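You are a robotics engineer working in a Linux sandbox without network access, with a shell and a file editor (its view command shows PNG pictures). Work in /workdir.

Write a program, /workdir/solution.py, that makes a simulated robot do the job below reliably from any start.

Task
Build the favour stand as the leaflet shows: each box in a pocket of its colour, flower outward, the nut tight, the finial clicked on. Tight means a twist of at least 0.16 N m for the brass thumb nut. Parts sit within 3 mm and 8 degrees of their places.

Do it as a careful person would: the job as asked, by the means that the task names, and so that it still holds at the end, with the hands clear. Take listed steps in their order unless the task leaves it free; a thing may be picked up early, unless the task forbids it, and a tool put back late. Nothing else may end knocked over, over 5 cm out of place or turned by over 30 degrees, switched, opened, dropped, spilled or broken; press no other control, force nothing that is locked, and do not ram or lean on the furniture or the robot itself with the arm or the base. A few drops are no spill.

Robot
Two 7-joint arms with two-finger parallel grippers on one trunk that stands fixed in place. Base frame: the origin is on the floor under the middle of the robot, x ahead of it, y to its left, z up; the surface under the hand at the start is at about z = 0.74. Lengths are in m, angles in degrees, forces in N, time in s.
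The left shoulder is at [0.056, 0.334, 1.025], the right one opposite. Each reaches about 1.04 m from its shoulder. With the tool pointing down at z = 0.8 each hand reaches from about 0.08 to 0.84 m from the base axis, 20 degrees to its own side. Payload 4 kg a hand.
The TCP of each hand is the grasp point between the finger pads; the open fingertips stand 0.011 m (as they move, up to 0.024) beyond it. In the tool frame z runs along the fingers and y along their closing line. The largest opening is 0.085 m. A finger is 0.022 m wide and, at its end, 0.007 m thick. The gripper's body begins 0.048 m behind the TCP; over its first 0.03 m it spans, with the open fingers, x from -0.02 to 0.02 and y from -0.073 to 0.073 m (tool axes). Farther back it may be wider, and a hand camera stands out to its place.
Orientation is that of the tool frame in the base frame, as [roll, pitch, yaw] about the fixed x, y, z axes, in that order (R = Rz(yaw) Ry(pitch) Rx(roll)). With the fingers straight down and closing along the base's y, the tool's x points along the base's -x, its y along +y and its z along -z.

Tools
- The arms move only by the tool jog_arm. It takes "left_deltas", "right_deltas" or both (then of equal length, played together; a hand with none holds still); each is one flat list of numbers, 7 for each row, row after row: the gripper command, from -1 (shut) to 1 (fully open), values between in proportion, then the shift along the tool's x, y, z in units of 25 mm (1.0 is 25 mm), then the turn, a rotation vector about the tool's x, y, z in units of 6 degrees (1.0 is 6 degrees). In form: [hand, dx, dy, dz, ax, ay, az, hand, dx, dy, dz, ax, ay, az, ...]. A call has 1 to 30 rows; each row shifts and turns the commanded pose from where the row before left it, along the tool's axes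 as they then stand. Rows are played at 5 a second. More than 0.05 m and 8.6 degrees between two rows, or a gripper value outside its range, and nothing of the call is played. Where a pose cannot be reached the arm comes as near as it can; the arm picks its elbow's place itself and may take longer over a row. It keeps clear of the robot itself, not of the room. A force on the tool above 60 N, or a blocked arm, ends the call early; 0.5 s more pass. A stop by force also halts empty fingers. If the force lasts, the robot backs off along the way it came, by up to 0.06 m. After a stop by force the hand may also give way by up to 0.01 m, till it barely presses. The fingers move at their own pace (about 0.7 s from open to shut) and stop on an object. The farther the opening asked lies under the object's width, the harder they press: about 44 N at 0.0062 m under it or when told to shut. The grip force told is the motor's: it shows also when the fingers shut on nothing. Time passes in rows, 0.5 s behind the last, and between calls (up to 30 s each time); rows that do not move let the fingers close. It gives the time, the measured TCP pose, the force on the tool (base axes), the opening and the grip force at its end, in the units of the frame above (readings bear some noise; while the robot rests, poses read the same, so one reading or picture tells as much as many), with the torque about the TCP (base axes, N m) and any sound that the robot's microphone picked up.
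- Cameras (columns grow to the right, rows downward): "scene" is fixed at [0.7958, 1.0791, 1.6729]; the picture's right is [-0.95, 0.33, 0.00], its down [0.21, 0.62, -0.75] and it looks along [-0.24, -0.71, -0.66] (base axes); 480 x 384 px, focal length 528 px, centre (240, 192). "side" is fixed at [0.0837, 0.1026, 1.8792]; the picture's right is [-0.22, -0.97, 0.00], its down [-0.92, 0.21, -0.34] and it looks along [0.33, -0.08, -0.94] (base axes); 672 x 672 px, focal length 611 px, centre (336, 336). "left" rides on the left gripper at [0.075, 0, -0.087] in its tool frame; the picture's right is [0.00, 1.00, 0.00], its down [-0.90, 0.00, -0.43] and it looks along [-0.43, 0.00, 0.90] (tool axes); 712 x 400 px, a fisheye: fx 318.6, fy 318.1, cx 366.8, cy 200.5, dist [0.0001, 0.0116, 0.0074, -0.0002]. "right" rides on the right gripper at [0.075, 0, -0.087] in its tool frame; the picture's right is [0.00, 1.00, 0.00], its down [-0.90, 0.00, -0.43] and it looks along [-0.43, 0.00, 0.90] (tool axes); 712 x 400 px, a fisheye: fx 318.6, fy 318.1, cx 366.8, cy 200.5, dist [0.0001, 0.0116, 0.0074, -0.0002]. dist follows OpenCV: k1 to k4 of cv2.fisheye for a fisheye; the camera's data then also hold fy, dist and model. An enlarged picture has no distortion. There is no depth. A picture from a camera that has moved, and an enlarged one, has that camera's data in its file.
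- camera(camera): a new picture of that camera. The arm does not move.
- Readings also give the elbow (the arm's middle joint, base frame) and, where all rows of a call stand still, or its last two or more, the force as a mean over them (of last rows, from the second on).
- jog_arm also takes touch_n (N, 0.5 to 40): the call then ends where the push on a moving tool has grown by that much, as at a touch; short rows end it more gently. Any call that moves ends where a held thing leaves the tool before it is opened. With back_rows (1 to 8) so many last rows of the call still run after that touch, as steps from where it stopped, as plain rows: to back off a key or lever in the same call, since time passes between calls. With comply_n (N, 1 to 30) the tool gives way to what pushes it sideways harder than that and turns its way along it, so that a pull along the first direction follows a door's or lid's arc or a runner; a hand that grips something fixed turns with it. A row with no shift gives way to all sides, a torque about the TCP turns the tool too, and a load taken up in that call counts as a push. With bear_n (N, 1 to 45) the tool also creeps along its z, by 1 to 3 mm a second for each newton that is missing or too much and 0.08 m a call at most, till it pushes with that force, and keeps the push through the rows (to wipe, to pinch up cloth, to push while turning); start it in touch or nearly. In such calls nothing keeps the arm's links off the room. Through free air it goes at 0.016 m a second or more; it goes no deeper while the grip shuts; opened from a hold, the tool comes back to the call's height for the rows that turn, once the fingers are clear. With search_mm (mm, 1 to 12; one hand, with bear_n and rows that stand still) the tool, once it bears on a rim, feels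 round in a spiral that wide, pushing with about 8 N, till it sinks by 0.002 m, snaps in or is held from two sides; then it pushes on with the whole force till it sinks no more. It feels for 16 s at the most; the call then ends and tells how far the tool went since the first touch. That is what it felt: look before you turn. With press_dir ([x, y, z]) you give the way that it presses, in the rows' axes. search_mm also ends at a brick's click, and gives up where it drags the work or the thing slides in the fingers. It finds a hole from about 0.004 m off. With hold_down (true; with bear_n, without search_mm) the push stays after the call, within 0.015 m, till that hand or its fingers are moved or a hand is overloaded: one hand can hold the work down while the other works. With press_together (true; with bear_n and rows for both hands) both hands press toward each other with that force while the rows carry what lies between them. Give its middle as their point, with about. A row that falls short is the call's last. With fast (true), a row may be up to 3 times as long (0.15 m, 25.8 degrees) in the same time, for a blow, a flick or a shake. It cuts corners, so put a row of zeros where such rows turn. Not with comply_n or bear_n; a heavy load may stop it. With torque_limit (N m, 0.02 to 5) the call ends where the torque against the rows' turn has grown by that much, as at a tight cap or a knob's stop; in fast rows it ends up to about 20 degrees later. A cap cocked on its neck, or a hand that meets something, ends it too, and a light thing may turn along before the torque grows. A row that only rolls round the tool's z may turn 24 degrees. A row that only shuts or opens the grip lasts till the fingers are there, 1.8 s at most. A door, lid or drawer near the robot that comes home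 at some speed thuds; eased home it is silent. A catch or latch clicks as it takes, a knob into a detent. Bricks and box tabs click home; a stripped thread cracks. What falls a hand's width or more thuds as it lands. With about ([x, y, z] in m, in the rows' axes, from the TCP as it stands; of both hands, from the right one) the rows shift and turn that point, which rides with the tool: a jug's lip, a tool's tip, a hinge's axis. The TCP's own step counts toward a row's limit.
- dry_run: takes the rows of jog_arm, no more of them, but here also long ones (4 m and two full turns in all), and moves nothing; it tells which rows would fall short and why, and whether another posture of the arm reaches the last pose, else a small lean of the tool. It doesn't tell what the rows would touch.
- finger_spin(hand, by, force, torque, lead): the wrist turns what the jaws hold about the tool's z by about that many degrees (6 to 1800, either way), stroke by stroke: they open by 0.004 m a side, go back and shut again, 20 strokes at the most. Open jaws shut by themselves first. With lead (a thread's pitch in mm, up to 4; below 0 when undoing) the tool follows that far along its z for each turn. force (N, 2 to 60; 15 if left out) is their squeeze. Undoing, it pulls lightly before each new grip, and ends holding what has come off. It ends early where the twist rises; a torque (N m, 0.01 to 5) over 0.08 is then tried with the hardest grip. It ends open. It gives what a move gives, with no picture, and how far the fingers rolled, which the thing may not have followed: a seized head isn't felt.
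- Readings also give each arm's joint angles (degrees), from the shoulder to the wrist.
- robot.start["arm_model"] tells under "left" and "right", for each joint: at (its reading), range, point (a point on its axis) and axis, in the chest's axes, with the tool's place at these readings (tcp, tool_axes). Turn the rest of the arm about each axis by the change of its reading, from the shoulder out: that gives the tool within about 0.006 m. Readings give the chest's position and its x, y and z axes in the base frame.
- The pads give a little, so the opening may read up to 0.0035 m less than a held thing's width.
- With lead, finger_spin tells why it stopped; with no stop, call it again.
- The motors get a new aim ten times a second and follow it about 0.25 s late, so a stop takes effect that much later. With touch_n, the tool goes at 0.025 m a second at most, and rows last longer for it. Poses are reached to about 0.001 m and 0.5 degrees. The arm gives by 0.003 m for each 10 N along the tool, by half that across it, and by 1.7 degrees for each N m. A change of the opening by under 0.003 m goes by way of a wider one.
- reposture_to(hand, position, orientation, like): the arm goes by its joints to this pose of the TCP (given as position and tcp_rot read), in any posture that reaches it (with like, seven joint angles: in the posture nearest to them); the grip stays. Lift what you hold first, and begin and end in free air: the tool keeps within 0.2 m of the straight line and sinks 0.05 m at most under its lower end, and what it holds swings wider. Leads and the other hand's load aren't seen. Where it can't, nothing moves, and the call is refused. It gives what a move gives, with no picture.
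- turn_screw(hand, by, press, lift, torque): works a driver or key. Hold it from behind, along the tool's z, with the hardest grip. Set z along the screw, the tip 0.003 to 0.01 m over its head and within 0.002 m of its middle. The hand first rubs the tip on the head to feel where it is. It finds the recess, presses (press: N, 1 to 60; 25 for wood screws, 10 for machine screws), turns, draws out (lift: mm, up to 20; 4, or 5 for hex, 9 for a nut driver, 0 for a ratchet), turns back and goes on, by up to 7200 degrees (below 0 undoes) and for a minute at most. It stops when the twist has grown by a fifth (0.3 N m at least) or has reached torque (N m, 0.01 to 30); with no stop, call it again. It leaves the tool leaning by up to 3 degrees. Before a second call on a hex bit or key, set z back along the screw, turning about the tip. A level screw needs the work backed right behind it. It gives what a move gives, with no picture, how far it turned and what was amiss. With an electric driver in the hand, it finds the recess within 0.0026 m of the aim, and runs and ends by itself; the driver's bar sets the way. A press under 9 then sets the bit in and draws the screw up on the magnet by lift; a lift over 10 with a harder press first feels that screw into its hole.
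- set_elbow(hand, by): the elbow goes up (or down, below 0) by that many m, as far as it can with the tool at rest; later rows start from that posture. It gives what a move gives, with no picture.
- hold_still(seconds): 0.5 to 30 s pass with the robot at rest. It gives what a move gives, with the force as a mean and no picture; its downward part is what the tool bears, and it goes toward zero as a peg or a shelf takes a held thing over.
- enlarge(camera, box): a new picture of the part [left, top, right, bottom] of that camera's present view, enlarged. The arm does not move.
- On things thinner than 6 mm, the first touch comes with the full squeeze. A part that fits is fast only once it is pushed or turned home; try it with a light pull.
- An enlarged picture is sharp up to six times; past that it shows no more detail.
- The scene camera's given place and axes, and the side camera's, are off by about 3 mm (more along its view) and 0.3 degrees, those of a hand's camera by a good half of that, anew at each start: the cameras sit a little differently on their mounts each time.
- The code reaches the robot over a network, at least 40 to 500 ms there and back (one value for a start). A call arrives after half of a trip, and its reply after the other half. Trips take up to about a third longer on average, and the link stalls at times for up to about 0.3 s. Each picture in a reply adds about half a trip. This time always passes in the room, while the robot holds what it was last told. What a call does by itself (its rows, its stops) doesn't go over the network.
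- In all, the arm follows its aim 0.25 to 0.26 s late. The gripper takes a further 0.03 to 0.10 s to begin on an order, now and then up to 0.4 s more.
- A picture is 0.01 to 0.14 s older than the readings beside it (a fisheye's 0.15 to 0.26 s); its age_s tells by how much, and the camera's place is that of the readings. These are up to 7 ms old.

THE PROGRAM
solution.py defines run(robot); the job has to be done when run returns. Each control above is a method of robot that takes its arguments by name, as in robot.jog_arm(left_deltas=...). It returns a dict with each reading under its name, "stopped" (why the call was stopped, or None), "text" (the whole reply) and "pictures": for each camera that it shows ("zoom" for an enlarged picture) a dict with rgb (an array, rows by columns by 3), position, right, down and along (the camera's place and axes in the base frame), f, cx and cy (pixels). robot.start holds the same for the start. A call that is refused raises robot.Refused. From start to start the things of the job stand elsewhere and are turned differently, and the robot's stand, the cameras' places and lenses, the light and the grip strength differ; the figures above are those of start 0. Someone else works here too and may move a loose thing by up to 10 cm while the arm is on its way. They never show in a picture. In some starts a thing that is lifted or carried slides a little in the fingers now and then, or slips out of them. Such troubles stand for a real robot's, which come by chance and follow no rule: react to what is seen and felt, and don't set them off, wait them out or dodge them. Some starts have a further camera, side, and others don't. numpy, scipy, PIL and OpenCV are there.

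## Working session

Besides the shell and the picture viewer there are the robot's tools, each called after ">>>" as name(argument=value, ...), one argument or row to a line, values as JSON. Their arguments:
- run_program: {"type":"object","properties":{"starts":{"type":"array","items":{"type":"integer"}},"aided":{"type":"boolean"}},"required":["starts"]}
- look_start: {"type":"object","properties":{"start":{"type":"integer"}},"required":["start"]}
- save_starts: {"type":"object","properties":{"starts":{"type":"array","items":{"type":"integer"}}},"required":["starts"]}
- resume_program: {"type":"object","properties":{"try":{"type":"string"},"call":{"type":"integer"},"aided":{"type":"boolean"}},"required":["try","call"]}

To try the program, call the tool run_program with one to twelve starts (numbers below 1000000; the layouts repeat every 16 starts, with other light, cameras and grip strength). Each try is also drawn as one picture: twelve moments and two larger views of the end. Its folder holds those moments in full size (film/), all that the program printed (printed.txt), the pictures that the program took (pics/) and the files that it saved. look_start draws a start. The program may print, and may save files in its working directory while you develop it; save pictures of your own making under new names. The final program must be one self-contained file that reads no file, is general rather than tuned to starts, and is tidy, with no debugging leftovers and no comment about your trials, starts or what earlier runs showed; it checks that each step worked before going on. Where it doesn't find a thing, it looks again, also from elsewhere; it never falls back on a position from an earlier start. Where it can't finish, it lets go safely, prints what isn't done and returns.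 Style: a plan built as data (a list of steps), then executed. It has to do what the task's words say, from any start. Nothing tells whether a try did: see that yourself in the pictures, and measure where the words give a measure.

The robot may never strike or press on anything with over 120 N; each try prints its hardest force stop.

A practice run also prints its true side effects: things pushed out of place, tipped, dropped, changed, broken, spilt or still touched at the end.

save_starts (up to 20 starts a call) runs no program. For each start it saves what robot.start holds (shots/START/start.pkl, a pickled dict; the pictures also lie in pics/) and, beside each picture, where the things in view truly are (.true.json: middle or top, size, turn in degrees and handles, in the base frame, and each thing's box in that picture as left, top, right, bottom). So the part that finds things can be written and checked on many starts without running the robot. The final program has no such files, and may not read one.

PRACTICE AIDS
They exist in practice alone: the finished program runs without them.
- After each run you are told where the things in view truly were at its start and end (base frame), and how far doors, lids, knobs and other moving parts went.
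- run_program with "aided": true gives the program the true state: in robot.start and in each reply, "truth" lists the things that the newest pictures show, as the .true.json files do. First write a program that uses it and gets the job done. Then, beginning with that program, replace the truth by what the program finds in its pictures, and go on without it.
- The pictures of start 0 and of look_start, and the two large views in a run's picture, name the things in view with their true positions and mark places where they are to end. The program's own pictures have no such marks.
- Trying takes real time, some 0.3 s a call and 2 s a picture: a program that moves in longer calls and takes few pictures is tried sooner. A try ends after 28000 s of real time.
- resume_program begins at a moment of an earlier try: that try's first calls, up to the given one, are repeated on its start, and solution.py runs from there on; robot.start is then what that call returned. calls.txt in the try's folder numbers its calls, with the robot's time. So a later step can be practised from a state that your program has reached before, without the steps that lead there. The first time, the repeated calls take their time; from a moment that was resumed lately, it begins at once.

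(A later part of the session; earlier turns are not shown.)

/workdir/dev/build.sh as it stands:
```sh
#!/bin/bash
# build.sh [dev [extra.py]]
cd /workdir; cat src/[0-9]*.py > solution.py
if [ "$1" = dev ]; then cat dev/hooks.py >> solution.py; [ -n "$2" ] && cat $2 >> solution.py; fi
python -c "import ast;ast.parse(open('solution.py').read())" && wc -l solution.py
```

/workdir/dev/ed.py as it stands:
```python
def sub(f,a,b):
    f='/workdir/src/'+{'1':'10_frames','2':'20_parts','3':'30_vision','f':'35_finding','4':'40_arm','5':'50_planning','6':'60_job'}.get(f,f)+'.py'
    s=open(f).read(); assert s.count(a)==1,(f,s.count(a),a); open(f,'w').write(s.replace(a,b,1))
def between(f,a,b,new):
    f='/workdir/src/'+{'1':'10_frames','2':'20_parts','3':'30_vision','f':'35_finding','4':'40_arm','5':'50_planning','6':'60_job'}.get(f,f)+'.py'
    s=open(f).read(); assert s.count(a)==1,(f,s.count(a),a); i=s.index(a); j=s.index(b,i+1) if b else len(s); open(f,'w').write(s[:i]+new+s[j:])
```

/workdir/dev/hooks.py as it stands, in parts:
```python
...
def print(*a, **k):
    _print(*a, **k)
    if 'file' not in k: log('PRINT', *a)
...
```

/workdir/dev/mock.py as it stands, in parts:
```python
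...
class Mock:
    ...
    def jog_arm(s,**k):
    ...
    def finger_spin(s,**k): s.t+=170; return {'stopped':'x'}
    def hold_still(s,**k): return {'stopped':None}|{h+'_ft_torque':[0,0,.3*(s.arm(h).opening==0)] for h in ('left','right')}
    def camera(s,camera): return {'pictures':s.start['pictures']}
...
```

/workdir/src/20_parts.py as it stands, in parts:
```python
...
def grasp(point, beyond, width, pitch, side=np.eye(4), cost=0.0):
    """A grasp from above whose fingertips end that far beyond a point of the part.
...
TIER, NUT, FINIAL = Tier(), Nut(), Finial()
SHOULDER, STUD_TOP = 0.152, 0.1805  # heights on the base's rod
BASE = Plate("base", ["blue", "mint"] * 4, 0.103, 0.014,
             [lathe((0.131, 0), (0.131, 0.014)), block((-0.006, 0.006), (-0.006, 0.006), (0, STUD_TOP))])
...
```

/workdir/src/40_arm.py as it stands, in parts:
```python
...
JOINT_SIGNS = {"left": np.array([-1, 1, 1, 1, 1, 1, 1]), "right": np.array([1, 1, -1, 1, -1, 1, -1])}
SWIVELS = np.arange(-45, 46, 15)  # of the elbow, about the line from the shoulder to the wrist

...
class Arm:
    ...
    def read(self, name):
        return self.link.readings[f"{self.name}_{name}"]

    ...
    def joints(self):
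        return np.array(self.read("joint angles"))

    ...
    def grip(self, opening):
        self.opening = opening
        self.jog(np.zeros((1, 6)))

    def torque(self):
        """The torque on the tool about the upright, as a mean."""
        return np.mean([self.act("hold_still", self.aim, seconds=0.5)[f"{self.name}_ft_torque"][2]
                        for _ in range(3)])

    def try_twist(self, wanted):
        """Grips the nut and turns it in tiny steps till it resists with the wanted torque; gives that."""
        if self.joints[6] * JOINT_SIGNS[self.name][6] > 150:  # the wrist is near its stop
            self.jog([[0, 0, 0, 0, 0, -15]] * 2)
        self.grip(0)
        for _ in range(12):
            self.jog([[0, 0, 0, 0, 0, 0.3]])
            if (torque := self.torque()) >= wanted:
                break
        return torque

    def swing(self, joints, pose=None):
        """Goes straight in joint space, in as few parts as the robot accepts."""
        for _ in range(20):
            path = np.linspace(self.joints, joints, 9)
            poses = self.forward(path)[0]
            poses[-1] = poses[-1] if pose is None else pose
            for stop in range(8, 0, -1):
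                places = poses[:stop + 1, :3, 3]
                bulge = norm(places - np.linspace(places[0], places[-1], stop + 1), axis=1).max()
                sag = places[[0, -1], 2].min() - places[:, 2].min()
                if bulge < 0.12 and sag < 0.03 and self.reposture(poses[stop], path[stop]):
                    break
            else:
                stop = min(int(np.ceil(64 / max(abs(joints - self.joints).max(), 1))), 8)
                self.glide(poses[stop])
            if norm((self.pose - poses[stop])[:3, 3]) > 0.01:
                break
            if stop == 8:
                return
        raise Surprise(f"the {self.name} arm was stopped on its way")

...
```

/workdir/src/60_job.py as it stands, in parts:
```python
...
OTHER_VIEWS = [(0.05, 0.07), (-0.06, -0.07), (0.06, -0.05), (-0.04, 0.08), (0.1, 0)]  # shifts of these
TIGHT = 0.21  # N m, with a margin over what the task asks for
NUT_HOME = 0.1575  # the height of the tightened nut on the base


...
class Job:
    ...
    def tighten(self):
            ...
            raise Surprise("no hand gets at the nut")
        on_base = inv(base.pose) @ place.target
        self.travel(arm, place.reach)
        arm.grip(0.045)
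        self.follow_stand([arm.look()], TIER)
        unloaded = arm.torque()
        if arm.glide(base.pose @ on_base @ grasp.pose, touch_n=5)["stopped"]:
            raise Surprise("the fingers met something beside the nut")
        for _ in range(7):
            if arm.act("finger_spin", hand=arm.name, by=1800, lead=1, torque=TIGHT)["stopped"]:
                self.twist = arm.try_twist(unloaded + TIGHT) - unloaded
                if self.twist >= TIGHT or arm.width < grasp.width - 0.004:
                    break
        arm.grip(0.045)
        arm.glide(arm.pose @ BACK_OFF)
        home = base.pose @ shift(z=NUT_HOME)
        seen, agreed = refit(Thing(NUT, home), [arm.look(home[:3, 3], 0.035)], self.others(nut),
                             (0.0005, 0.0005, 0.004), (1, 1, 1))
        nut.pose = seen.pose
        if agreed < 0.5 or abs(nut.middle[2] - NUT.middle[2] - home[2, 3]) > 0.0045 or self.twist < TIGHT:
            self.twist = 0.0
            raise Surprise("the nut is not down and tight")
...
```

```bash
cd /workdir && cat > solution.py <<'E'
import numpy as np
def run(robot):
    s=robot.start
    h=min(('left','right'),key=lambda h:s[h+'_position'][2])
    def tq(n=3): 
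        return round(np.mean([robot.hold_still(seconds=0.5)[h+'_ft_torque'][2] for _ in range(n)]),3)
    print('free',tq(8))
    for k in range(12):
        r=robot.finger_spin(hand=h,by=1800,lead=1,torque=0.21)
        print('spin',round(r['t']),r[h+'_position'],r[h+'_tcp_rot'][2],{k:v for k,v in r.items() if not k.startswith(('left','right','chest')) and k not in ('t','text','pictures','arm_model','truth')})
        r=robot.jog_arm(**{h+'_deltas':[-1,0,0,0,0,0,0]}); out=[]
        for i in range(12):
            r=robot.jog_arm(**{h+'_deltas':[-1,0,0,0,0,0,0.05]}); out.append(tq())
            if out[-1]>0.27: break
        print('  ',r[h+'_tcp_rot'][2],r[h+'_gripper_width'],r[h+'_contact_force'],*out)
        if out[-1]>0.27: break
E
grep -h -A14 "fing r\|fing l" runs/034_start2001/log.txt | cut -c1-330 | head -40
```

```text
802    . 298 fing r   [0.4148, -0.0603, 0.9335]   [79, 38, 69, 98, -38, 71, -175] F [-0.1, 0.8, -0.5] Tz 0.0 w 0.044 0.0  {'fingers rolled': 1030.0, 'strokes': 6}
862    . 299 fing r   [0.4147, -0.0599, 0.9315]   [80, 39, 70, 98, -39, 70, -175] F [-0.2, 0.2, 0.7] Tz 0.03 w 0.044 0.0  {'fingers rolled': 720.0, 'strokes': 5}
927    . 300 fing r   [0.4151, -0.06, 0.9304]   [46, 25, 12, 97, -5, 57, -7] F [-0.4, 0.8, -0.2] Tz -0.01 w 0.044 0.1 the twist at the wrist rose to the torque asked for {'fingers rolled': 578.0, 'strokes': 6}
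928    . 301 jog_ r 1  [0.4152, -0.06, 0.9305]   [46, 25, 12, 97, -5, 57, -7] F [0.5, -0.9, -0.3] Tz 0.02 w 0.0293 44.9  
930    . 302 jog_ r 1  [0.4152, -0.06, 0.9305]   [46, 25, 12, 97, -5, 57, -7] F [0.1, 0.2, 0.2] Tz 0.0 w 0.0293 45.2  
931    . 303 hold r   [0.4152, -0.06, 0.9305]   [46, 25, 12, 97, -5, 57, -7] F [-1.0, 0.1, 0.7] Tz 0.04 w 0.0293 44.7  
932    . 304 hold r   [0.4152, -0.06, 0.9305]   [46, 25, 12, 97, -5, 57, -7] F [-0.2, -0.1, 1.0] Tz 0.04 w 0.0293 44.9  
934    . 305 hold r   [0.4152, -0.06, 0.9305]   [46, 25, 12, 97, -5, 58, -7] F [-0.5, 0.2, -0.3] Tz 0.05 w 0.0293 44.9  
935    . 306 jog_ r 1  [0.4152, -0.06, 0.9305]   [46, 25, 12, 97, -5, 58, -7] F [0.1, -0.6, -0.6] Tz 0.27 w 0.0293 45.0  
936    . 307 hold r   [0.4152, -0.06, 0.9305]   [46, 25, 12, 97, -5, 58, -7] F [-0.3, 1.2, 0.0] Tz 0.26 w 0.0293 44.6  
938    . 308 hold r   [0.4152, -0.06, 0.9305]   [46, 25, 12, 97, -5, 58, -7] F [0.5, -0.2, -0.1] Tz 0.22 w 0.0293 44.6  
939    . 309 hold r   [0.4152, -0.06, 0.9305]   [46, 25, 12, 97, -5, 58, -7] F [0.0, 0.1, -0.3] Tz 0.25 w 0.0293 45.2  
940    . 310 jog_ r 1  [0.4152, -0.06, 0.9305]   [46, 25, 12, 97, -5, 58, -7] F [-0.5, -0.9, 0.7] Tz -0.02 w 0.0453 0.0  
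942    . 311 jog_ r 5  [0.4144, -0.0604, 0.991]   [46, 21, 12, 91, -4, 68, -8] F [-0.4, -0.1, -0.7] Tz 0.04 w 0.0453 0.1  
942    pic 87 tighten
942    fit nut 1 [87] d [-0.08, 0.02, 1.1] [-0.2, 0.4, 1.0] sup 1.0 33
942 PRINT The nut holds a twist of 0.23 N m.
```

>>> resume_program(
  try="037_start3021",
  call=256,
)

```text
start 3021: the program ran to its end; ended at 1151 s after 326 calls; force stops 0; side effects: favour nut is still touched; picture: runs/039_start3021/film.png
truly, at the start (base frame, m): favour stand base middle [0.515, 0.09, 0.838], turned -90.0 degrees; upper tier middle [0.622, -0.174, 0.761], turned -116.0 degrees; long pillar middle [0.514, -0.4, 0.755], turned 1.0 degrees; short collar middle [0.474, -0.228, 0.768], turned 53.0 degrees; small blue favour box middle [0.484, 0.407, 0.771], turned -63.0 degrees; small mint favour box middle [0.766, 0.41, 0.763], turned -142.0 degrees; small blue favour box middle [0.719, 0.251, 0.763], turned 71.0 degrees; small mint favour box middle [0.336, 0.41, 0.771], turned 92.0 degrees; small blue favour box middle [0.543, 0.478, 0.771], turned 0.0 degrees; small mint favour box middle [0.496, 0.324, 0.771], turned 107.0 degrees; small blue favour box middle [0.581, 0.384, 0.771], turned 97.0 degrees; small mint favour box middle [0.413, 0.261, 0.771], turned -170.0 degrees; small pink favour box middle [0.605, 0.279, 0.771], turned 126.0 degrees; small pink favour box middle [0.32, -0.297, 0.768], turned 108.0 degrees; small pink favour box middle [0.321, -0.161, 0.768], turned 165.0 degrees; small pink favour box middle [0.387, -0.32, 0.771], turned -96.0 degrees
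truly, at the end (base frame, m): favour stand base middle [0.515, 0.09, 0.838], turned -90.0 degrees; upper tier middle [0.515, 0.09, 0.85], turned -92.0 degrees; long pillar middle [0.515, 0.089, 0.799], turned 104.0 degrees; short collar middle [0.515, 0.09, 0.883], turned -127.0 degrees; small blue favour box middle [0.517, 0.193, 0.785], turned 179.0 degrees; small mint favour box middle [0.59, 0.162, 0.785], turned 134.0 degrees; small blue favour box middle [0.515, -0.012, 0.785], turned -1.0 degrees; small mint favour box middle [0.442, 0.018, 0.785], turned -45.0 degrees; small blue favour box middle [0.618, 0.09, 0.785], turned 90.0 degrees; small mint favour box middle [0.588, 0.017, 0.785], turned 45.0 degrees; small blue favour box middle [0.412, 0.091, 0.785], turned -91.0 degrees; small mint favour box middle [0.443, 0.163, 0.785], turned -135.0 degrees; small pink favour box middle [0.605, 0.279, 0.771], turned 125.0 degrees; small pink favour box middle [0.316, -0.297, 0.767], turned 103.0 degrees; small pink favour box middle [0.318, -0.161, 0.768], turned 169.0 degrees; small pink favour box middle [0.387, -0.32, 0.771], turned -96.0 degrees
free -0.011
spin 718 [0.5152, 0.0896, 0.9304] 64.7 {'stopped': 'the twist at the wrist rose to the torque asked for', 'fingers rolled': 579.0, 'strokes': 6}
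   61.3 0.0288 [0.8, 0.4, 1.0] -0.003 0.05 0.03 0.047 0.053 0.063 0.02 0.063 0.047 0.023 0.057 0.033
spin 786 [0.515, 0.0897, 0.9305] 57.7 {'stopped': 'the twist at the wrist rose to the torque asked for', 'fingers rolled': 1.0, 'strokes': 2}
   54.4 0.0288 [0.1, -0.7, 0.2] -0.013 0.033 0.017 0.017 -0.003 0.007 0.01 0.0 0.017 0.007 -0.01 0.017
spin 856 [0.5148, 0.0899, 0.9304] 23.4 {'stopped': 'the twist at the wrist rose to the torque asked for', 'fingers rolled': 17.0, 'strokes': 2}
   20.1 0.0286 [0.6, -0.2, 0.3] 0.03 0.033 0.06 0.027 0.037 0.077 0.047 0.02 0.043 0.087 0.067 0.063
spin 924 [0.5147, 0.09, 0.9304] 8.2 {'stopped': 'the twist at the wrist rose to the torque asked for', 'fingers rolled': 8.0, 'strokes': 2}
   4.7 0.0291 [-0.4, 0.3, -0.5] 0.013 0.023 0.023 0.023 0.04 0.033 0.03 0.04 0.043 0.01 0.04 0.05
spin 992 [0.5142, 0.09, 0.9306] -6.8 {'stopped': 'the twist at the wrist rose to the torque asked for', 'fingers rolled': 2.0, 'strokes': 2}
   -9.9 0.029 [-0.7, -0.5, -0.1] 0.007 0.067 0.047 0.077 0.07 0.073 0.073 0.063 0.093 0.057 0.06 0.047
spin 1061 [0.5145, 0.0901, 0.9307] -23.2 {'stopped': 'the twist at the wrist rose to the torque asked for', 'fingers rolled': 2.0, 'strokes': 2}
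   -26.2 0.0285 [0.2, 0.0, -0.4] -0.013 0.107 0.097 0.077 0.11 0.133 0.117 0.097 0.137 0.137 0.16 0.143
spin 1131 [0.5147, 0.0903, 0.9307] -52.5 {'stopped': 'the twist at the wrist rose to the torque asked for', 'fingers rolled': 17.0, 'strokes': 2}
   -53.3 0.0292 [-0.3, 0.7, 0.4] 0.183 0.23 0.247 0.277
```

```bash
cd /workdir && cat > solution.py <<'E'
import numpy as np
def run(robot):
    s=robot.start
    h=min(('left','right'),key=lambda h:s[h+'_position'][2])
    print(s.get('arm_model',{}).get(h,{}).get('range'))
    def tq(n=3): 
        return [robot.hold_still(seconds=0.5)[h+'_ft_torque'][2] for _ in range(n)]
    def jog(*rows): return robot.jog_arm(**{h+'_deltas':[v for r in rows for v in r]})
    def truth():
        t=robot.camera(camera=h).get('truth') or []
        return [(x['name'][:12],[v for k,v in x.items() if 'turn' in k]) for x in t if 'box' not in x['name']]
    r=robot.finger_spin(hand=h,by=1800,lead=1,torque=0.21)
    total=0
    for k in range(4):
        print('joint',r[h+'_joint angles'][6],truth())
        jog([-1,0,0,0,0,0,0])
        for step in [0.3,0.3,0.6,1.8]+[3]*19:
            r=jog([-1,0,0,0,0,0,step/6]); total+=step; t=tq()
            print(round(total),r[h+'_ft_torque'][2],round(np.mean(t),2),r[h+'_gripper_width'],r.get('heard') or '',end=' | ')
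            if np.mean(t)>0.55 or r.get('heard'): break
        print(); jog([0.05,0,0,0,0,0,0])
        if np.mean(t)>0.55 or r.get('heard'): break
        r=jog(*[[0.05,0,0,0,0,0,-2.5]]*4)
    print(truth())
E
```

```text
(no output)
```

>>> resume_program(
  try="037_start3021",
  call=256,
  aided=true,
)

```text
start 3021: the program ran to its end; ended at 1156 s after 386 calls; force stops 0; side effects: none; picture: runs/040_start3021/film.png
truly, at the start (base frame, m): favour stand base middle [0.515, 0.09, 0.838], turned -90.0 degrees; upper tier middle [0.622, -0.174, 0.761], turned -116.0 degrees; long pillar middle [0.514, -0.4, 0.755], turned 1.0 degrees; short collar middle [0.474, -0.228, 0.768], turned 53.0 degrees; small blue favour box middle [0.484, 0.407, 0.771], turned -63.0 degrees; small mint favour box middle [0.766, 0.41, 0.763], turned -142.0 degrees; small blue favour box middle [0.719, 0.251, 0.763], turned 71.0 degrees; small mint favour box middle [0.336, 0.41, 0.771], turned 92.0 degrees; small blue favour box middle [0.543, 0.478, 0.771], turned 0.0 degrees; small mint favour box middle [0.496, 0.324, 0.771], turned 107.0 degrees; small blue favour box middle [0.581, 0.384, 0.771], turned 97.0 degrees; small mint favour box middle [0.413, 0.261, 0.771], turned -170.0 degrees; small pink favour box middle [0.605, 0.279, 0.771], turned 126.0 degrees; small pink favour box middle [0.32, -0.297, 0.768], turned 108.0 degrees; small pink favour box middle [0.321, -0.161, 0.768], turned 165.0 degrees; small pink favour box middle [0.387, -0.32, 0.771], turned -96.0 degrees
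truly, at the end (base frame, m): favour stand base middle [0.515, 0.09, 0.838], turned -91.0 degrees; upper tier middle [0.515, 0.09, 0.85], turned -93.0 degrees; long pillar middle [0.515, 0.089, 0.799], turned 103.0 degrees; short collar middle [0.515, 0.09, 0.883], turned -68.0 degrees; small blue favour box middle [0.518, 0.193, 0.785], turned 179.0 degrees; small mint favour box middle [0.59, 0.162, 0.785], turned 134.0 degrees; small blue favour box middle [0.514, -0.012, 0.785], turned -1.0 degrees; small mint favour box middle [0.441, 0.018, 0.785], turned -46.0 degrees; small blue favour box middle [0.618, 0.089, 0.785], turned 89.0 degrees; small mint favour box middle [0.587, 0.017, 0.785], turned 44.0 degrees; small blue favour box middle [0.412, 0.092, 0.785], turned -91.0 degrees; small mint favour box middle [0.444, 0.164, 0.785], turned -136.0 degrees; small pink favour box middle [0.605, 0.279, 0.771], turned 125.0 degrees; small pink favour box middle [0.316, -0.297, 0.767], turned 103.0 degrees; small pink favour box middle [0.318, -0.161, 0.768], turned 170.0 degrees; small pink favour box middle [0.387, -0.32, 0.771], turned -96.0 degrees
0289  | 1 0.05 0.05 0.0289  | 1 0.14 0.03 0.0289  | 3 0.16 0.04 0.0289  | 6 0.14 0.01 0.0289  | 9 0.1 0.0 0.0289  | 12 0.09 0.01 0.0289  | 15 -0.01 -0.01 0.0289  | 18 0.0 0.0 0.0289  | 21 0.08 0.04 0.0289  | 24 0.08 0.06 0.0289  | 27 0.16 0.07 0.0289  | 30 0.18 0.08 0.0289  | 33 0.2 0.08 0.0292  | 36 0.19 0.07 0.0292  | 39 0.23 0.06 0.0292  | 42 0.27 0.03 0.0292  | 45 0.2 0.02 0.0292  | 48 0.16 0.0 0.0292  | 51 0.12 0.01 0.0292  | 54 0.03 0.0 0.0292  | 57 -0.02 0.05 0.0292  | 60 0.09 0.04 0.0292  | 
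joint 2.5 [('favour stand', []), ('upper tier', []), ('long pillar', []), ('short collar', [])]
60 0.1 0.05 0.029  | 61 0.07 0.04 0.029  | 61 0.07 0.08 0.029  | 63 0.18 0.07 0.029  | 66 0.18 0.1 0.029  | 69 0.32 0.1 0.029  | 72 0.36 0.1 0.029  | 75 0.28 0.11 0.029  | 78 0.39 0.11 0.0297  | 81 0.3 0.1 0.0297  | 84 0.25 0.12 0.0297  | 87 0.24 0.1 0.0301  | 90 0.21 0.08 0.0301  | 93 0.16 0.07 0.0301  | 96 0.12 0.06 0.0301  | 99 0.13 0.06 0.0294  | 102 0.11 0.07 0.0294  | 105 0.01 -0.01 0.0292  | 108 0.17 0.03 0.0292  | 111 0.18 0.02 0.0288  | 114 0.25 0.05 0.029  | 117 0.24 0.0 0.029  | 120 0.29 0.0 0.0294  | 
joint 0.8 [('favour stand', []), ('upper tier', []), ('long pillar', []), ('short collar', [])]
120 0.07 -0.03 0.0292  | 121 0.01 -0.03 0.0292  | 121 0.04 -0.02 0.0292  | 123 0.18 -0.04 0.0292  | 126 0.13 -0.02 0.0292  | 129 0.2 0.18 0.0292  | 132 0.2 0.18 0.0292  | 135 0.22 0.17 0.0292  | 138 0.27 0.2 0.0292  | 141 0.25 0.18 0.0292  | 144 0.24 0.21 0.0292  | 147 0.29 0.17 0.0292  | 150 0.48 0.43 0.0292  | 153 0.38 0.31 0.0297  | 156 0.29 0.27 0.0302  | 159 0.28 0.25 0.0302  | 162 0.23 0.21 0.0302  | 165 0.19 0.14 0.0302  | 168 0.16 0.1 0.0294  | 171 0.07 -0.0 0.0294  | 174 0.15 0.08 0.0292  | 177 0.33 0.29 0.0292  | 180 0.46 0.44 0.0292  | 
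joint -1.2 [('favour stand', []), ('upper tier', []), ('long pillar', []), ('short collar', [])]
180 0.03 0.04 0.0298  | 181 0.23 0.27 0.0298  | 181 0.42 0.42 0.0298  | 183 0.36 0.31 0.0298  | 186 0.36 0.29 0.0298  | 189 0.28 0.22 0.0301  | 192 0.18 0.19 0.0301  | 195 0.2 0.16 0.0301  | 198 0.15 0.09 0.0297  | 201 0.03 -0.05 0.0297  | 204 0.13 0.1 0.0292  | 207 0.34 0.28 0.0285  | 210 0.44 0.42 0.0292  | 213 0.41 0.37 0.0298  | 216 0.3 0.3 0.0298  | 219 0.27 0.29 0.0302  | 222 0.2 0.16 0.0302  | 225 0.19 0.17 0.0302  | 228 0.12 0.1 0.0297  | 231 0.03 0.0 0.0297  | 234 0.13 0.08 0.0294  | 237 0.27 0.26 0.0286  | 240 0.48 0.42 0.0292  | 
[('favour stand', []), ('upper tier', []), ('long pillar', []), ('short collar', [])]
```

```bash
cd /workdir && python - <<'E'
import re,glob
for f in sorted(glob.glob('runs/03[2-5]*/log.txt')):
    L=open(f).read().splitlines(); out=[]; on=False; g=None
    for l in L:
        m=re.search(r'\. \d+ (\w+) .*Tz (\S+) w (\S+) (\S+)',l)
        if 'pic' in l and 'tighten' in l: on=False
        if not m: continue
        if m[1]=='fing':
            on=True; out.append('S'+re.search(r"rolled': (\S+)\.",l)[1])
        elif on:
            out.append(('|' if m[1]=='jog_' else '')+str(round(float(m[2])*100))); g=max(g or 0,float(m[4]))
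    print(f[5:-8],g,' '.join(out)[:330])
E
```

```text
032_start1012 32.4 S1030 S750 S540 |4 |2 0 4 6 |21 21 14 20 |26 23 19 18 |30 34 42 35 |5 |-3
032_start1019 28.3 S990 S900 S450 |1 |0 2 2 5 |28 18 21 27 |-2 |-1
032_start1048 33.2 S780 S910 S630 |-4 |3 3 5 7 |17 28 30 23 |2 |-2
033_start1004 44.3 S790 S720 S681 |0 |1 -4 2 4 |4 4 -1 -2 |-1 -1 3 3 |20 17 15 18 |26 24 23 29 |2 |-1
033_start1011 36.1 S780 S900 S630 |2 |0 5 6 7 |19 29 19 22 |1 |1
034_start2000 44.2 S780 S900 S511 |1 |0 5 6 6 |25 25 23 20 |0 |1
034_start2001 45.2 S1030 S720 S578 |2 |0 4 4 5 |27 26 22 25 |-2 |4
034_start2002 41.2 S1010 S890 S321 |4 |23 23 24 20 |-2 |-1
034_start2003 20.2 S760 S910 S529 |-4 |24 17 19 18 |0 |2
034_start2004 27.0 S1030 S750 S540 |0 |0 1 2 2 |30 25 20 25 |-1 |-3
034_start2005 25.4 S790 S900 S604 |0 |-1 3 3 3 |23 25 30 25 |-1 |1
034_start2006 30.4 S810 S910 S424 |-5 |21 13 14 12 |27 18 22 16 |20 16 19 13 |22 19 18 15 |24 25 17 18 |25 23 23 12 |26 18 20 15 |30 19 23 15 |27 27 28 17 |0 |2
034_start2007 24.6 S1030 S720 S578 |-2 |20 25 22 19 |23 21 16 19 |30 25 27 20 |-2 |2
035_start2008 27.2 S970 S900 S296 |-2 |30 20 24 19 |23 25 26 34 |2 |-2
035_start2009 26.3 S1030 S740 S552 |2 |19 17 20 14 |20 14 16 13 |28 27 22 20 |1 |-1
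035_start2010 28.7 S800 S720 S630 |-3 |0 -2 1 2 |17 8 12 9 |16 19 14 11 |18 17 13 14 |20 14 13 13 |18 18 14 11 |23 15 16 14 |22 27 20 13 |19 18 14 25 |25 29 19 26 |-7 |0
035_start2011 31.1 S810 S900 S604 |-1 |21 21 22 22 |0 |-4
035_start2012 31.3 S1030 S720 S552 |-1 |19 22 19 16 |22 16 17 23 |23 26 27 26 |-2 |3
035_start2013 35.1 S930 S890 S398 |2 |1 4 9 8 |26 22 22 23 |-1 |0
035_start2014 22.2 S800 S720 S720 S71 |0 |0 -1 -1 1 |22 22 23 26 |3 |-1
035_start2015 41.2 S800 S900 S604 |0 |-1 3 3 5 |26 26 28 25 |-2 |2
```

```bash
cd /workdir && cat > solution.py <<'E'
import numpy as np
def run(robot):
    s=robot.start
    h=min(('left','right'),key=lambda h:s[h+'_position'][2])
    def tq(n=3): 
        return np.mean([robot.hold_still(seconds=0.5)[h+'_ft_torque'][2] for _ in range(n)])
    def jog(*rows): return robot.jog_arm(**{h+'_deltas':[v for r in rows for v in r]})
    for k in range(8):
        r=robot.finger_spin(hand=h,by=1800,lead=1,torque=0.21)
        print('\nspin',round(r['t']),r['fingers rolled'],r[h+'_joint angles'][6],end=': ')
        r=jog([-1,0,0,0,0,0,0]); held=0; total=0; i=0
        while total<30 and held<0.26:
            step=max(1.2*(0.4-r[h+'_ft_torque'][2]),0.1); total+=step; i+=1
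            r=jog([-1,0,0,0,0,0,step/6]); now=r[h+'_ft_torque'][2]
            if now>max(held,0.21):
                t=tq(); held=max(held,t); print(f'[{total:.0f}:{now*100:.0f}>{t*100:.0f}]',end='')
            elif i%4==0: print(f' {now*100:.0f}',end='')
        print(' w',r[h+'_gripper_width'],r.get('heard') or '',end='')
        if held>=0.26: break
    print('\nafter',round(r['t']),[round(tq(),2) for _ in range(4)])
    for i in range(12):
        r=jog([-1,0,0,0,0,0,0.2/6]); print(r[h+'_ft_torque'][2],end=' ')
        if r[h+'_ft_torque'][2]>0.42: break
    jog([0.05,0,0,0,0,0,0])
E
```

```text
(no output)
```

>>> resume_program(
  try="037_start3021",
  call=256,
)

```text
start 3021: the program ran to its end; ended at 1033 s after 298 calls; force stops 0; side effects: none; picture: runs/041_start3021/film.png
truly, at the start (base frame, m): favour stand base middle [0.515, 0.09, 0.838], turned -90.0 degrees; upper tier middle [0.622, -0.174, 0.761], turned -116.0 degrees; long pillar middle [0.514, -0.4, 0.755], turned 1.0 degrees; short collar middle [0.474, -0.228, 0.768], turned 53.0 degrees; small blue favour box middle [0.484, 0.407, 0.771], turned -63.0 degrees; small mint favour box middle [0.766, 0.41, 0.763], turned -142.0 degrees; small blue favour box middle [0.719, 0.251, 0.763], turned 71.0 degrees; small mint favour box middle [0.336, 0.41, 0.771], turned 92.0 degrees; small blue favour box middle [0.543, 0.478, 0.771], turned 0.0 degrees; small mint favour box middle [0.496, 0.324, 0.771], turned 107.0 degrees; small blue favour box middle [0.581, 0.384, 0.771], turned 97.0 degrees; small mint favour box middle [0.413, 0.261, 0.771], turned -170.0 degrees; small pink favour box middle [0.605, 0.279, 0.771], turned 126.0 degrees; small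 pink favour box middle [0.32, -0.297, 0.768], turned 108.0 degrees; small pink favour box middle [0.321, -0.161, 0.768], turned 165.0 degrees; small pink favour box middle [0.387, -0.32, 0.771], turned -96.0 degrees
truly, at the end (base frame, m): favour stand base middle [0.515, 0.09, 0.838], turned -91.0 degrees; upper tier middle [0.515, 0.09, 0.85], turned -92.0 degrees; long pillar middle [0.515, 0.089, 0.799], turned 103.0 degrees; short collar middle [0.515, 0.09, 0.883], turned -67.0 degrees; small blue favour box middle [0.517, 0.193, 0.785], turned 179.0 degrees; small mint favour box middle [0.59, 0.162, 0.785], turned 134.0 degrees; small blue favour box middle [0.515, -0.012, 0.785], turned -1.0 degrees; small mint favour box middle [0.442, 0.018, 0.785], turned -45.0 degrees; small blue favour box middle [0.618, 0.09, 0.785], turned 89.0 degrees; small mint favour box middle [0.588, 0.017, 0.785], turned 44.0 degrees; small blue favour box middle [0.413, 0.091, 0.785], turned -91.0 degrees; small mint favour box middle [0.443, 0.164, 0.785], turned -136.0 degrees; small pink favour box middle [0.605, 0.279, 0.771], turned 125.0 degrees; small pink favour box middle [0.317, -0.297, 0.767], turned 104.0 degrees; small pink favour box middle [0.318, -0.161, 0.768], turned 169.0 degrees; small pink favour box middle [0.387, -0.32, 0.771], turned -96.0 degrees

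spin 708 579.0 15.3:  8 4 11 4 10 -1 8 4 1 1 6 1 5 6 9 8 18 12 11 w 0.0289 
spin 794 2.0 -14.2:  10 11 4 5 5 -1 8 8 9 -1 5 9 4 14 7 10 14 16[28:23>10] 18 10 w 0.0287 
spin 886 1.0 -42.2:  21 17 17[5:26>9] 9 13 15 5[11:22>1] 7 3 -1 6 -4 -3 8 14 20 17 19 20 16 20 w 0.0295 
spin 991 11.0 -91.5: [0:27>23][1:27>23][1:28>24][1:39>36] w 0.0289 
after 1008 [np.float64(0.33), np.float64(0.3), np.float64(0.28), np.float64(0.29)]
0.3 0.23 0.4 0.41 0.45
```

```bash
cd /workdir && cp -r src tmp/src_037 && cat > tmp/e1.py <<'E'
from ed import *
between('4','    def try_twist(self, wanted):','    def swing(self','''    def try_twist(self, unloaded):
        """Grips the nut and turns it on, by one flat at most, till it is firm; gives the twist it has held.

        The nut may give slowly, so only a twist that lasts counts.
        """
        if self.joints[6] * JOINT_SIGNS[self.name][6] > 135:  # the wrist is near its stop
            self.jog([[0, 0, 0, 0, 0, -15]] * 2)
        self.grip(0)
        turned = present = held = 0.0
        while turned < 30 and held < FIRM:
            step = max(WRIST_GIVE * (MOST_TWIST - present), 0.1)
            self.jog([[0, 0, 0, 0, 0, step]])
            turned, present = turned + step, self.read("ft_torque")[2] - unloaded
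            if present > max(held, TIGHT):
                held = max(held, self.torque() - unloaded)
        return held

''')
sub('4','''SWIVELS = np.arange''','''WRIST_GIVE = 1.2  # degrees for each N m, at the least
SWIVELS = np.arange''')
sub('6','''TIGHT = 0.21  # N m, with a margin over what the task asks for
NUT_HOME = 0.1575  # the height of the tightened nut on the base
''','')
sub('2','''SHOULDER, STUD_TOP = 0.152, 0.1805  # heights on the base's rod
''','''SHOULDER, NUT_HOME, STUD_TOP = 0.152, 0.1575, 0.1805  # heights on the base's rod
# The nut's twist in N m: enough, with a margin over what the task asks for; aimed at; and not to be passed.
TIGHT, FIRM, MOST_TWIST = 0.21, 0.26, 0.4
''')
sub('6','''        for _ in range(7):
            if arm.act("finger_spin", hand=arm.name, by=1800, lead=1, torque=TIGHT)["stopped"]:
                self.twist = arm.try_twist(unloaded + TIGHT) - unloaded
                if self.twist >= TIGHT or arm.width < grasp.width - 0.004:
                    break
''','''        for _ in range(10):
            if arm.act("finger_spin", hand=arm.name, by=1800, lead=1, torque=TIGHT)["stopped"]:
                was_tight = self.twist >= TIGHT  # a weak grip may not get it any firmer
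                self.twist = max(self.twist, arm.try_twist(unloaded))
                if was_tight or self.twist >= FIRM or arm.width < grasp.width - 0.004:
                    break
''')
E
cat dev/ed.py; PYTHONPATH=dev dev/py tmp/e1.py && diff -r tmp/src_037 src; dev/build.sh dev
```

```text
def sub(f,a,b):
    f='/workdir/src/'+{'1':'10_frames','2':'20_parts','3':'30_vision','f':'35_finding','4':'40_arm','5':'50_planning','6':'60_job'}.get(f,f)+'.py'
    s=open(f).read(); assert s.count(a)==1,(f,s.count(a),a); open(f,'w').write(s.replace(a,b,1))
def between(f,a,b,new):
    f='/workdir/src/'+{'1':'10_frames','2':'20_parts','3':'30_vision','f':'35_finding','4':'40_arm','5':'50_planning','6':'60_job'}.get(f,f)+'.py'
    s=open(f).read(); assert s.count(a)==1,(f,s.count(a),a); i=s.index(a); j=s.index(b,i+1) if b else len(s); open(f,'w').write(s[:i]+new+s[j:])
diff -r tmp/src_037/20_parts.py src/20_parts.py
257c257,259
< SHOULDER, STUD_TOP = 0.152, 0.1805  # heights on the base's rod
---
> SHOULDER, NUT_HOME, STUD_TOP = 0.152, 0.1575, 0.1805  # heights on the base's rod
> # The nut's twist in N m: enough, with a margin over what the task asks for; aimed at; and not to be passed.
> TIGHT, FIRM, MOST_TWIST = 0.21, 0.26, 0.4
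diff -r tmp/src_037/40_arm.py src/40_arm.py
5a6
> WRIST_GIVE = 1.2  # degrees for each N m, at the least
199,201c200,205
<     def try_twist(self, wanted):
<         """Grips the nut and turns it in tiny steps till it resists with the wanted torque; gives that."""
<         if self.joints[6] * JOINT_SIGNS[self.name][6] > 150:  # the wrist is near its stop
---
>     def try_twist(self, unloaded):
>         """Grips the nut and turns it on, by one flat at most, till it is firm; gives the twist it has held.
> 
>         The nut may give slowly, so only a twist that lasts counts.
>         """
>         if self.joints[6] * JOINT_SIGNS[self.name][6] > 135:  # the wrist is near its stop
204,208c208,215
<         for _ in range(12):
<             self.jog([[0, 0, 0, 0, 0, 0.3]])
<             if (torque := self.torque()) >= wanted:
<                 break
<         return torque
---
>         turned = present = held = 0.0
>         while turned < 30 and held < FIRM:
>             step = max(WRIST_GIVE * (MOST_TWIST - present), 0.1)
>             self.jog([[0, 0, 0, 0, 0, step]])
>             turned, present = turned + step, self.read("ft_torque")[2] - unloaded
>             if present > max(held, TIGHT):
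>                 held = max(held, self.torque() - unloaded)
>         return held
diff -r tmp/src_037/60_job.py src/60_job.py
11,12d10
< TIGHT = 0.21  # N m, with a margin over what the task asks for
< NUT_HOME = 0.1575  # the height of the tightened nut on the base
618c616
<         for _ in range(7):
---
>         for _ in range(10):
620,621c618,620
<                 self.twist = arm.try_twist(unloaded + TIGHT) - unloaded
<                 if self.twist >= TIGHT or arm.width < grasp.width - 0.004:
---
>                 was_tight = self.twist >= TIGHT  # a weak grip may not get it any firmer
>                 self.twist = max(self.twist, arm.try_twist(unloaded))
>                 if was_tight or self.twist >= FIRM or arm.width < grasp.width - 0.004:
2188 solution.py
```

>>> run_program(
  starts=[3021,3016,3011,2003,2010,2014],
)

```text
start 3021: the program ran to its end; ended at 1194 s after 491 calls; force stops 0; side effects: none; picture: runs/042_start3021/film.png
truly, at the start (base frame, m): favour stand base middle [0.515, 0.09, 0.838], turned -90.0 degrees; upper tier middle [0.622, -0.174, 0.761], turned -116.0 degrees; long pillar middle [0.514, -0.4, 0.755], turned 1.0 degrees; short collar middle [0.474, -0.228, 0.768], turned 53.0 degrees; small blue favour box middle [0.484, 0.407, 0.771], turned -63.0 degrees; small mint favour box middle [0.766, 0.41, 0.763], turned -142.0 degrees; small blue favour box middle [0.719, 0.251, 0.763], turned 71.0 degrees; small mint favour box middle [0.336, 0.41, 0.771], turned 92.0 degrees; small blue favour box middle [0.543, 0.478, 0.771], turned 0.0 degrees; small mint favour box middle [0.496, 0.324, 0.771], turned 107.0 degrees; small blue favour box middle [0.581, 0.384, 0.771], turned 97.0 degrees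; small mint favour box middle [0.413, 0.261, 0.771], turned -170.0 degrees; small pink favour box middle [0.605, 0.279, 0.771], turned 126.0 degrees; small pink favour box middle [0.32, -0.297, 0.768], turned 108.0 degrees; small pink favour box middle [0.321, -0.161, 0.768], turned 165.0 degrees; small pink favour box middle [0.387, -0.32, 0.771], turned -96.0 degrees
truly, at the end (base frame, m): favour stand base middle [0.515, 0.09, 0.838], turned -90.0 degrees; upper tier middle [0.515, 0.09, 0.85], turned -90.0 degrees; long pillar middle [0.515, 0.09, 0.799], turned 106.0 degrees; short collar middle [0.515, 0.09, 0.883], turned -146.0 degrees; small blue favour box middle [0.516, 0.193, 0.785], turned 180.0 degrees; small mint favour box middle [0.589, 0.163, 0.785], turned 135.0 degrees; small blue favour box middle [0.412, 0.09, 0.785], turned -90.0 degrees; small mint favour box middle [0.442, 0.162, 0.785], turned -135.0 degrees; small blue favour box middle [0.619, 0.091, 0.785], turned 90.0 degrees; small mint favour box middle [0.588, 0.018, 0.785], turned 45.0 degrees; small blue favour box middle [0.516, -0.013, 0.785], turned 0.0 degrees; small mint favour box middle [0.443, 0.017, 0.785], turned -45.0 degrees; small pink favour box middle [0.459, 0.091, 0.866], turned -90.0 degrees; small pink favour box middle [0.515, 0.035, 0.866], turned 0.0 degrees; small pink favour box middle [0.571, 0.09, 0.866], turned 90.0 degrees; small pink favour box middle [0.515, 0.147, 0.866], turned 180.0 degrees
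Looking again: the blue box has left the fingers.
Looking again: the blue box has left the fingers.
Looking again: the short collar has left the fingers.
The nut holds a twist of 0.40 N m.
The favour stand is built.

start 3016: the program ran to its end; ended at 1019 s after 423 calls; force stops 0; side effects: none; picture: runs/042_start3016/film.png
truly, at the start (base frame, m): favour stand base middle [0.657, -0.096, 0.838], turned 85.0 degrees; upper tier middle [0.593, -0.369, 0.761], turned -90.0 degrees; long pillar middle [0.383, -0.608, 0.777], turned 42.0 degrees; short collar middle [0.434, -0.488, 0.768], turned 20.0 degrees; small blue favour box middle [0.651, 0.103, 0.771], turned -144.0 degrees; small mint favour box middle [0.597, 0.212, 0.771], turned -177.0 degrees; small blue favour box middle [0.712, 0.255, 0.77], turned -118.0 degrees; small mint favour box middle [0.39, 0.003, 0.771], turned 145.0 degrees; small blue favour box middle [0.569, 0.32, 0.771], turned -70.0 degrees; small mint favour box middle [0.585, 0.396, 0.763], turned -105.0 degrees; small blue favour box middle [0.492, 0.149, 0.771], turned -39.0 degrees; small mint favour box middle [0.403, 0.2, 0.771], turned -21.0 degrees; small pink favour box middle [0.376, -0.08, 0.769], turned 105.0 degrees; small pink favour box middle [0.802, -0.468, 0.763], turned -110.0 degrees; small pink favour box middle [0.64, -0.541, 0.771], turned -100.0 degrees; small pink favour box middle [0.486, -0.573, 0.767], turned -147.0 degrees
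truly, at the end (base frame, m): favour stand base middle [0.657, -0.096, 0.838], turned 85.0 degrees; upper tier middle [0.658, -0.095, 0.85], turned -5.0 degrees; long pillar middle [0.657, -0.095, 0.799], turned 120.0 degrees; short collar middle [0.657, -0.096, 0.883], turned 106.0 degrees; small blue favour box middle [0.555, -0.086, 0.785], turned -95.0 degrees; small mint favour box middle [0.591, -0.017, 0.785], turned -140.0 degrees; small blue favour box middle [0.665, 0.007, 0.785], turned 175.0 degrees; small mint favour box middle [0.736, -0.03, 0.785], turned 130.0 degrees; small blue favour box middle [0.648, -0.198, 0.785], turned -6.0 degrees; small mint favour box middle [0.577, -0.162, 0.785], turned -50.0 degrees; small blue favour box middle [0.76, -0.105, 0.785], turned 85.0 degrees; small mint favour box middle [0.724, -0.175, 0.785], turned 40.0 degrees; small pink favour box middle [0.653, -0.15, 0.866], turned -5.0 degrees; small pink favour box middle [0.601, -0.091, 0.866], turned -95.0 degrees; small pink favour box middle [0.714, -0.1, 0.866], turned 85.0 degrees; small pink favour box middle [0.663, -0.04, 0.866], turned 175.0 degrees
Looking again: a blue box is not where it was.
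The nut holds a twist of 0.27 N m.
The favour stand is built.

start 3011: the program ran to its end; ended at 896 s after 387 calls; force stops 0; side effects: none; picture: runs/042_start3011/film.png
truly, at the start (base frame, m): favour stand base middle [0.515, -0.06, 0.838], turned -90.0 degrees; upper tier middle [0.56, -0.33, 0.761], turned -90.0 degrees; long pillar middle [0.46, -0.491, 0.785], turned 75.0 degrees; short collar middle [0.728, -0.221, 0.76], turned 37.0 degrees; small blue favour box middle [0.654, 0.283, 0.771], turned 110.0 degrees; small mint favour box middle [0.362, 0.162, 0.771], turned 163.0 degrees; small blue favour box middle [0.515, 0.269, 0.771], turned -154.0 degrees; small mint favour box middle [0.408, 0.24, 0.771], turned -172.0 degrees; small blue favour box middle [0.307, 0.069, 0.763], turned 89.0 degrees; small mint favour box middle [0.638, 0.217, 0.771], turned -20.0 degrees; small blue favour box middle [0.583, 0.288, 0.771], turned 159.0 degrees; small mint favour box middle [0.35, 0.312, 0.771], turned -32.0 degrees; small pink favour box middle [0.347, 0.397, 0.767], turned 180.0 degrees; small pink favour box middle [0.342, -0.18, 0.771], turned -154.0 degrees; small pink favour box middle [0.51, -0.58, 0.763], turned 133.0 degrees; small pink favour box middle [0.438, -0.398, 0.771], turned -97.0 degrees
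truly, at the end (base frame, m): favour stand base middle [0.515, -0.06, 0.838], turned -90.0 degrees; upper tier middle [0.516, -0.059, 0.85], turned 0.0 degrees; long pillar middle [0.515, -0.059, 0.799], turned 149.0 degrees; short collar middle [0.516, -0.06, 0.883], turned -12.0 degrees; small blue favour box middle [0.618, -0.059, 0.785], turned 90.0 degrees; small mint favour box middle [0.589, -0.133, 0.785], turned 45.0 degrees; small blue favour box middle [0.516, 0.043, 0.785], turned 180.0 degrees; small mint favour box middle [0.588, 0.012, 0.785], turned 135.0 degrees; small blue favour box middle [0.515, -0.164, 0.785], turned 0.0 degrees; small mint favour box middle [0.442, -0.133, 0.785], turned -45.0 degrees; small blue favour box middle [0.412, -0.061, 0.785], turned -90.0 degrees; small mint favour box middle [0.443, 0.013, 0.785], turned -135.0 degrees; small pink favour box middle [0.461, -0.059, 0.866], turned -90.0 degrees; small pink favour box middle [0.516, -0.115, 0.866], turned 0.0 degrees; small pink favour box middle [0.572, -0.06, 0.866], turned 90.0 degrees; small pink favour box middle [0.517, -0.004, 0.866], turned 180.0 degrees
The nut holds a twist of 0.50 N m.
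The favour stand is built.

start 2003: the program ran to its end; ended at 970 s after 425 calls; force stops 0; side effects: none; picture: runs/042_start2003/film.png
truly, at the start (base frame, m): favour stand base middle [0.515, -0.06, 0.838], turned -90.0 degrees; upper tier middle [0.56, -0.33, 0.761], turned -90.0 degrees; long pillar middle [0.46, -0.491, 0.785], turned 75.0 degrees; short collar middle [0.728, -0.221, 0.76], turned 37.0 degrees; small blue favour box middle [0.654, 0.283, 0.771], turned 110.0 degrees; small mint favour box middle [0.362, 0.162, 0.771], turned 163.0 degrees; small blue favour box middle [0.515, 0.269, 0.771], turned -154.0 degrees; small mint favour box middle [0.408, 0.24, 0.771], turned -172.0 degrees; small blue favour box middle [0.307, 0.069, 0.763], turned 90.0 degrees; small mint favour box middle [0.638, 0.217, 0.771], turned -20.0 degrees; small blue favour box middle [0.583, 0.288, 0.771], turned 159.0 degrees; small mint favour box middle [0.35, 0.312, 0.771], turned -32.0 degrees; small pink favour box middle [0.347, 0.397, 0.767], turned -180.0 degrees; small pink favour box middle [0.342, -0.18, 0.771], turned -154.0 degrees; small pink favour box middle [0.51, -0.58, 0.763], turned 133.0 degrees; small pink favour box middle [0.438, -0.398, 0.771], turned -97.0 degrees
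truly, at the end (base frame, m): favour stand base middle [0.515, -0.06, 0.838], turned -90.0 degrees; upper tier middle [0.516, -0.06, 0.85], turned 0.0 degrees; long pillar middle [0.515, -0.06, 0.799], turned 138.0 degrees; short collar middle [0.515, -0.06, 0.883], turned 81.0 degrees; small blue favour box middle [0.618, -0.06, 0.785], turned 90.0 degrees; small mint favour box middle [0.588, -0.133, 0.785], turned 45.0 degrees; small blue favour box middle [0.516, 0.043, 0.785], turned 180.0 degrees; small mint favour box middle [0.443, 0.013, 0.785], turned -135.0 degrees; small blue favour box middle [0.514, -0.164, 0.785], turned 0.0 degrees; small mint favour box middle [0.443, -0.132, 0.785], turned -45.0 degrees; small blue favour box middle [0.413, -0.06, 0.785], turned -90.0 degrees; small mint favour box middle [0.588, 0.013, 0.785], turned 135.0 degrees; small pink favour box middle [0.46, -0.06, 0.866], turned -90.0 degrees; small pink favour box middle [0.515, -0.116, 0.866], turned 0.0 degrees; small pink favour box middle [0.515, -0.004, 0.866], turned 180.0 degrees; small pink favour box middle [0.571, -0.06, 0.866], turned 90.0 degrees
The nut holds a twist of 0.26 N m.
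Looking again: the pink box has left the fingers.
The favour stand is built.

start 2010: the program ran to its end; ended at 1087 s after 463 calls; force stops 0; side effects: none; picture: runs/042_start2010/film.png
truly, at the start (base frame, m): favour stand base middle [0.465, -0.11, 0.838], turned -90.0 degrees; upper tier middle [0.585, -0.38, 0.761], turned 145.0 degrees; long pillar middle [0.529, -0.598, 0.756], turned -173.0 degrees; short collar middle [0.302, -0.564, 0.764], turned -180.0 degrees; small blue favour box middle [0.516, 0.291, 0.771], turned 81.0 degrees; small mint favour box middle [0.319, 0.278, 0.771], turned -121.0 degrees; small blue favour box middle [0.617, 0.127, 0.768], turned 92.0 degrees; small mint favour box middle [0.276, -0.112, 0.769], turned -27.0 degrees; small blue favour box middle [0.416, 0.347, 0.768], turned -52.0 degrees; small mint favour box middle [0.588, 0.313, 0.771], turned 18.0 degrees; small blue favour box middle [0.448, 0.152, 0.771], turned 41.0 degrees; small mint favour box middle [0.262, 0.16, 0.767], turned -66.0 degrees; small pink favour box middle [0.274, 0.083, 0.769], turned -110.0 degrees; small pink favour box middle [0.359, -0.316, 0.771], turned -71.0 degrees; small pink favour box middle [0.586, -0.613, 0.763], turned -169.0 degrees; small pink favour box middle [0.267, -0.386, 0.768], turned -61.0 degrees
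truly, at the end (base frame, m): favour stand base middle [0.465, -0.11, 0.838], turned -90.0 degrees; upper tier middle [0.465, -0.11, 0.85], turned 180.0 degrees; long pillar middle [0.465, -0.11, 0.799], turned 165.0 degrees; short collar middle [0.466, -0.11, 0.883], turned -86.0 degrees; small blue favour box middle [0.465, -0.212, 0.785], turned 0.0 degrees; small mint favour box middle [0.538, -0.037, 0.785], turned 135.0 degrees; small blue favour box middle [0.465, -0.007, 0.785], turned 180.0 degrees; small mint favour box middle [0.392, -0.038, 0.785], turned -135.0 degrees; small blue favour box middle [0.363, -0.109, 0.785], turned -90.0 degrees; small mint favour box middle [0.539, -0.182, 0.785], turned 45.0 degrees; small blue favour box middle [0.568, -0.109, 0.785], turned 90.0 degrees; small mint favour box middle [0.392, -0.183, 0.785], turned -45.0 degrees; small pink favour box middle [0.52, -0.11, 0.866], turned 90.0 degrees; small pink favour box middle [0.464, -0.166, 0.866], turned 0.0 degrees; small pink favour box middle [0.409, -0.109, 0.866], turned -91.0 degrees; small pink favour box middle [0.465, -0.054, 0.866], turned -180.0 degrees
Looking again: a mint box is not where it was.
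The nut holds a twist of 0.32 N m.
Looking again: the pink box has left the fingers.
The favour stand is built.

start 2014: the program ran to its end; ended at 1143 s after 463 calls; force stops 0; side effects: none; picture: runs/042_start2014/film.png
truly, at the start (base frame, m): favour stand base middle [0.465, -0.11, 0.838], turned -90.0 degrees; upper tier middle [0.614, -0.42, 0.76], turned 13.0 degrees; long pillar middle [0.376, -0.468, 0.785], turned 117.0 degrees; short collar middle [0.692, -0.19, 0.76], turned -78.0 degrees; small blue favour box middle [0.647, -0.082, 0.763], turned -75.0 degrees; small mint favour box middle [0.433, 0.114, 0.771], turned -162.0 degrees; small blue favour box middle [0.547, 0.343, 0.769], turned 174.0 degrees; small mint favour box middle [0.694, 0.24, 0.763], turned 158.0 degrees; small blue favour box middle [0.328, 0.07, 0.771], turned 5.0 degrees; small mint favour box middle [0.273, 0.322, 0.769], turned -173.0 degrees; small blue favour box middle [0.628, 0.316, 0.767], turned 8.0 degrees; small mint favour box middle [0.573, 0.101, 0.771], turned -95.0 degrees; small pink favour box middle [0.717, 0.001, 0.763], turned -169.0 degrees; small pink favour box middle [0.455, -0.574, 0.767], turned -12.0 degrees; small pink favour box middle [0.26, -0.301, 0.763], turned -89.0 degrees; small pink favour box middle [0.566, -0.575, 0.767], turned 28.0 degrees
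truly, at the end (base frame, m): favour stand base middle [0.465, -0.11, 0.838], turned -90.0 degrees; upper tier middle [0.465, -0.11, 0.85], turned 90.0 degrees; long pillar middle [0.465, -0.11, 0.799], turned -144.0 degrees; short collar middle [0.465, -0.11, 0.883], turned -51.0 degrees; small blue favour box middle [0.362, -0.109, 0.785], turned -90.0 degrees; small mint favour box middle [0.538, -0.183, 0.785], turned 45.0 degrees; small blue favour box middle [0.465, -0.213, 0.785], turned 0.0 degrees; small mint favour box middle [0.392, -0.036, 0.785], turned -135.0 degrees; small blue favour box middle [0.568, -0.11, 0.785], turned 90.0 degrees; small mint favour box middle [0.392, -0.182, 0.785], turned -45.0 degrees; small blue favour box middle [0.465, -0.007, 0.785], turned -180.0 degrees; small mint favour box middle [0.538, -0.038, 0.785], turned 135.0 degrees; small pink favour box middle [0.465, -0.166, 0.866], turned 0.0 degrees; small pink favour box middle [0.409, -0.109, 0.866], turned -90.0 degrees; small pink favour box middle [0.521, -0.11, 0.866], turned 89.0 degrees; small pink favour box middle [0.465, -0.054, 0.866], turned 179.0 degrees
The nut holds a twist of 0.26 N m.
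The favour stand is built.
```

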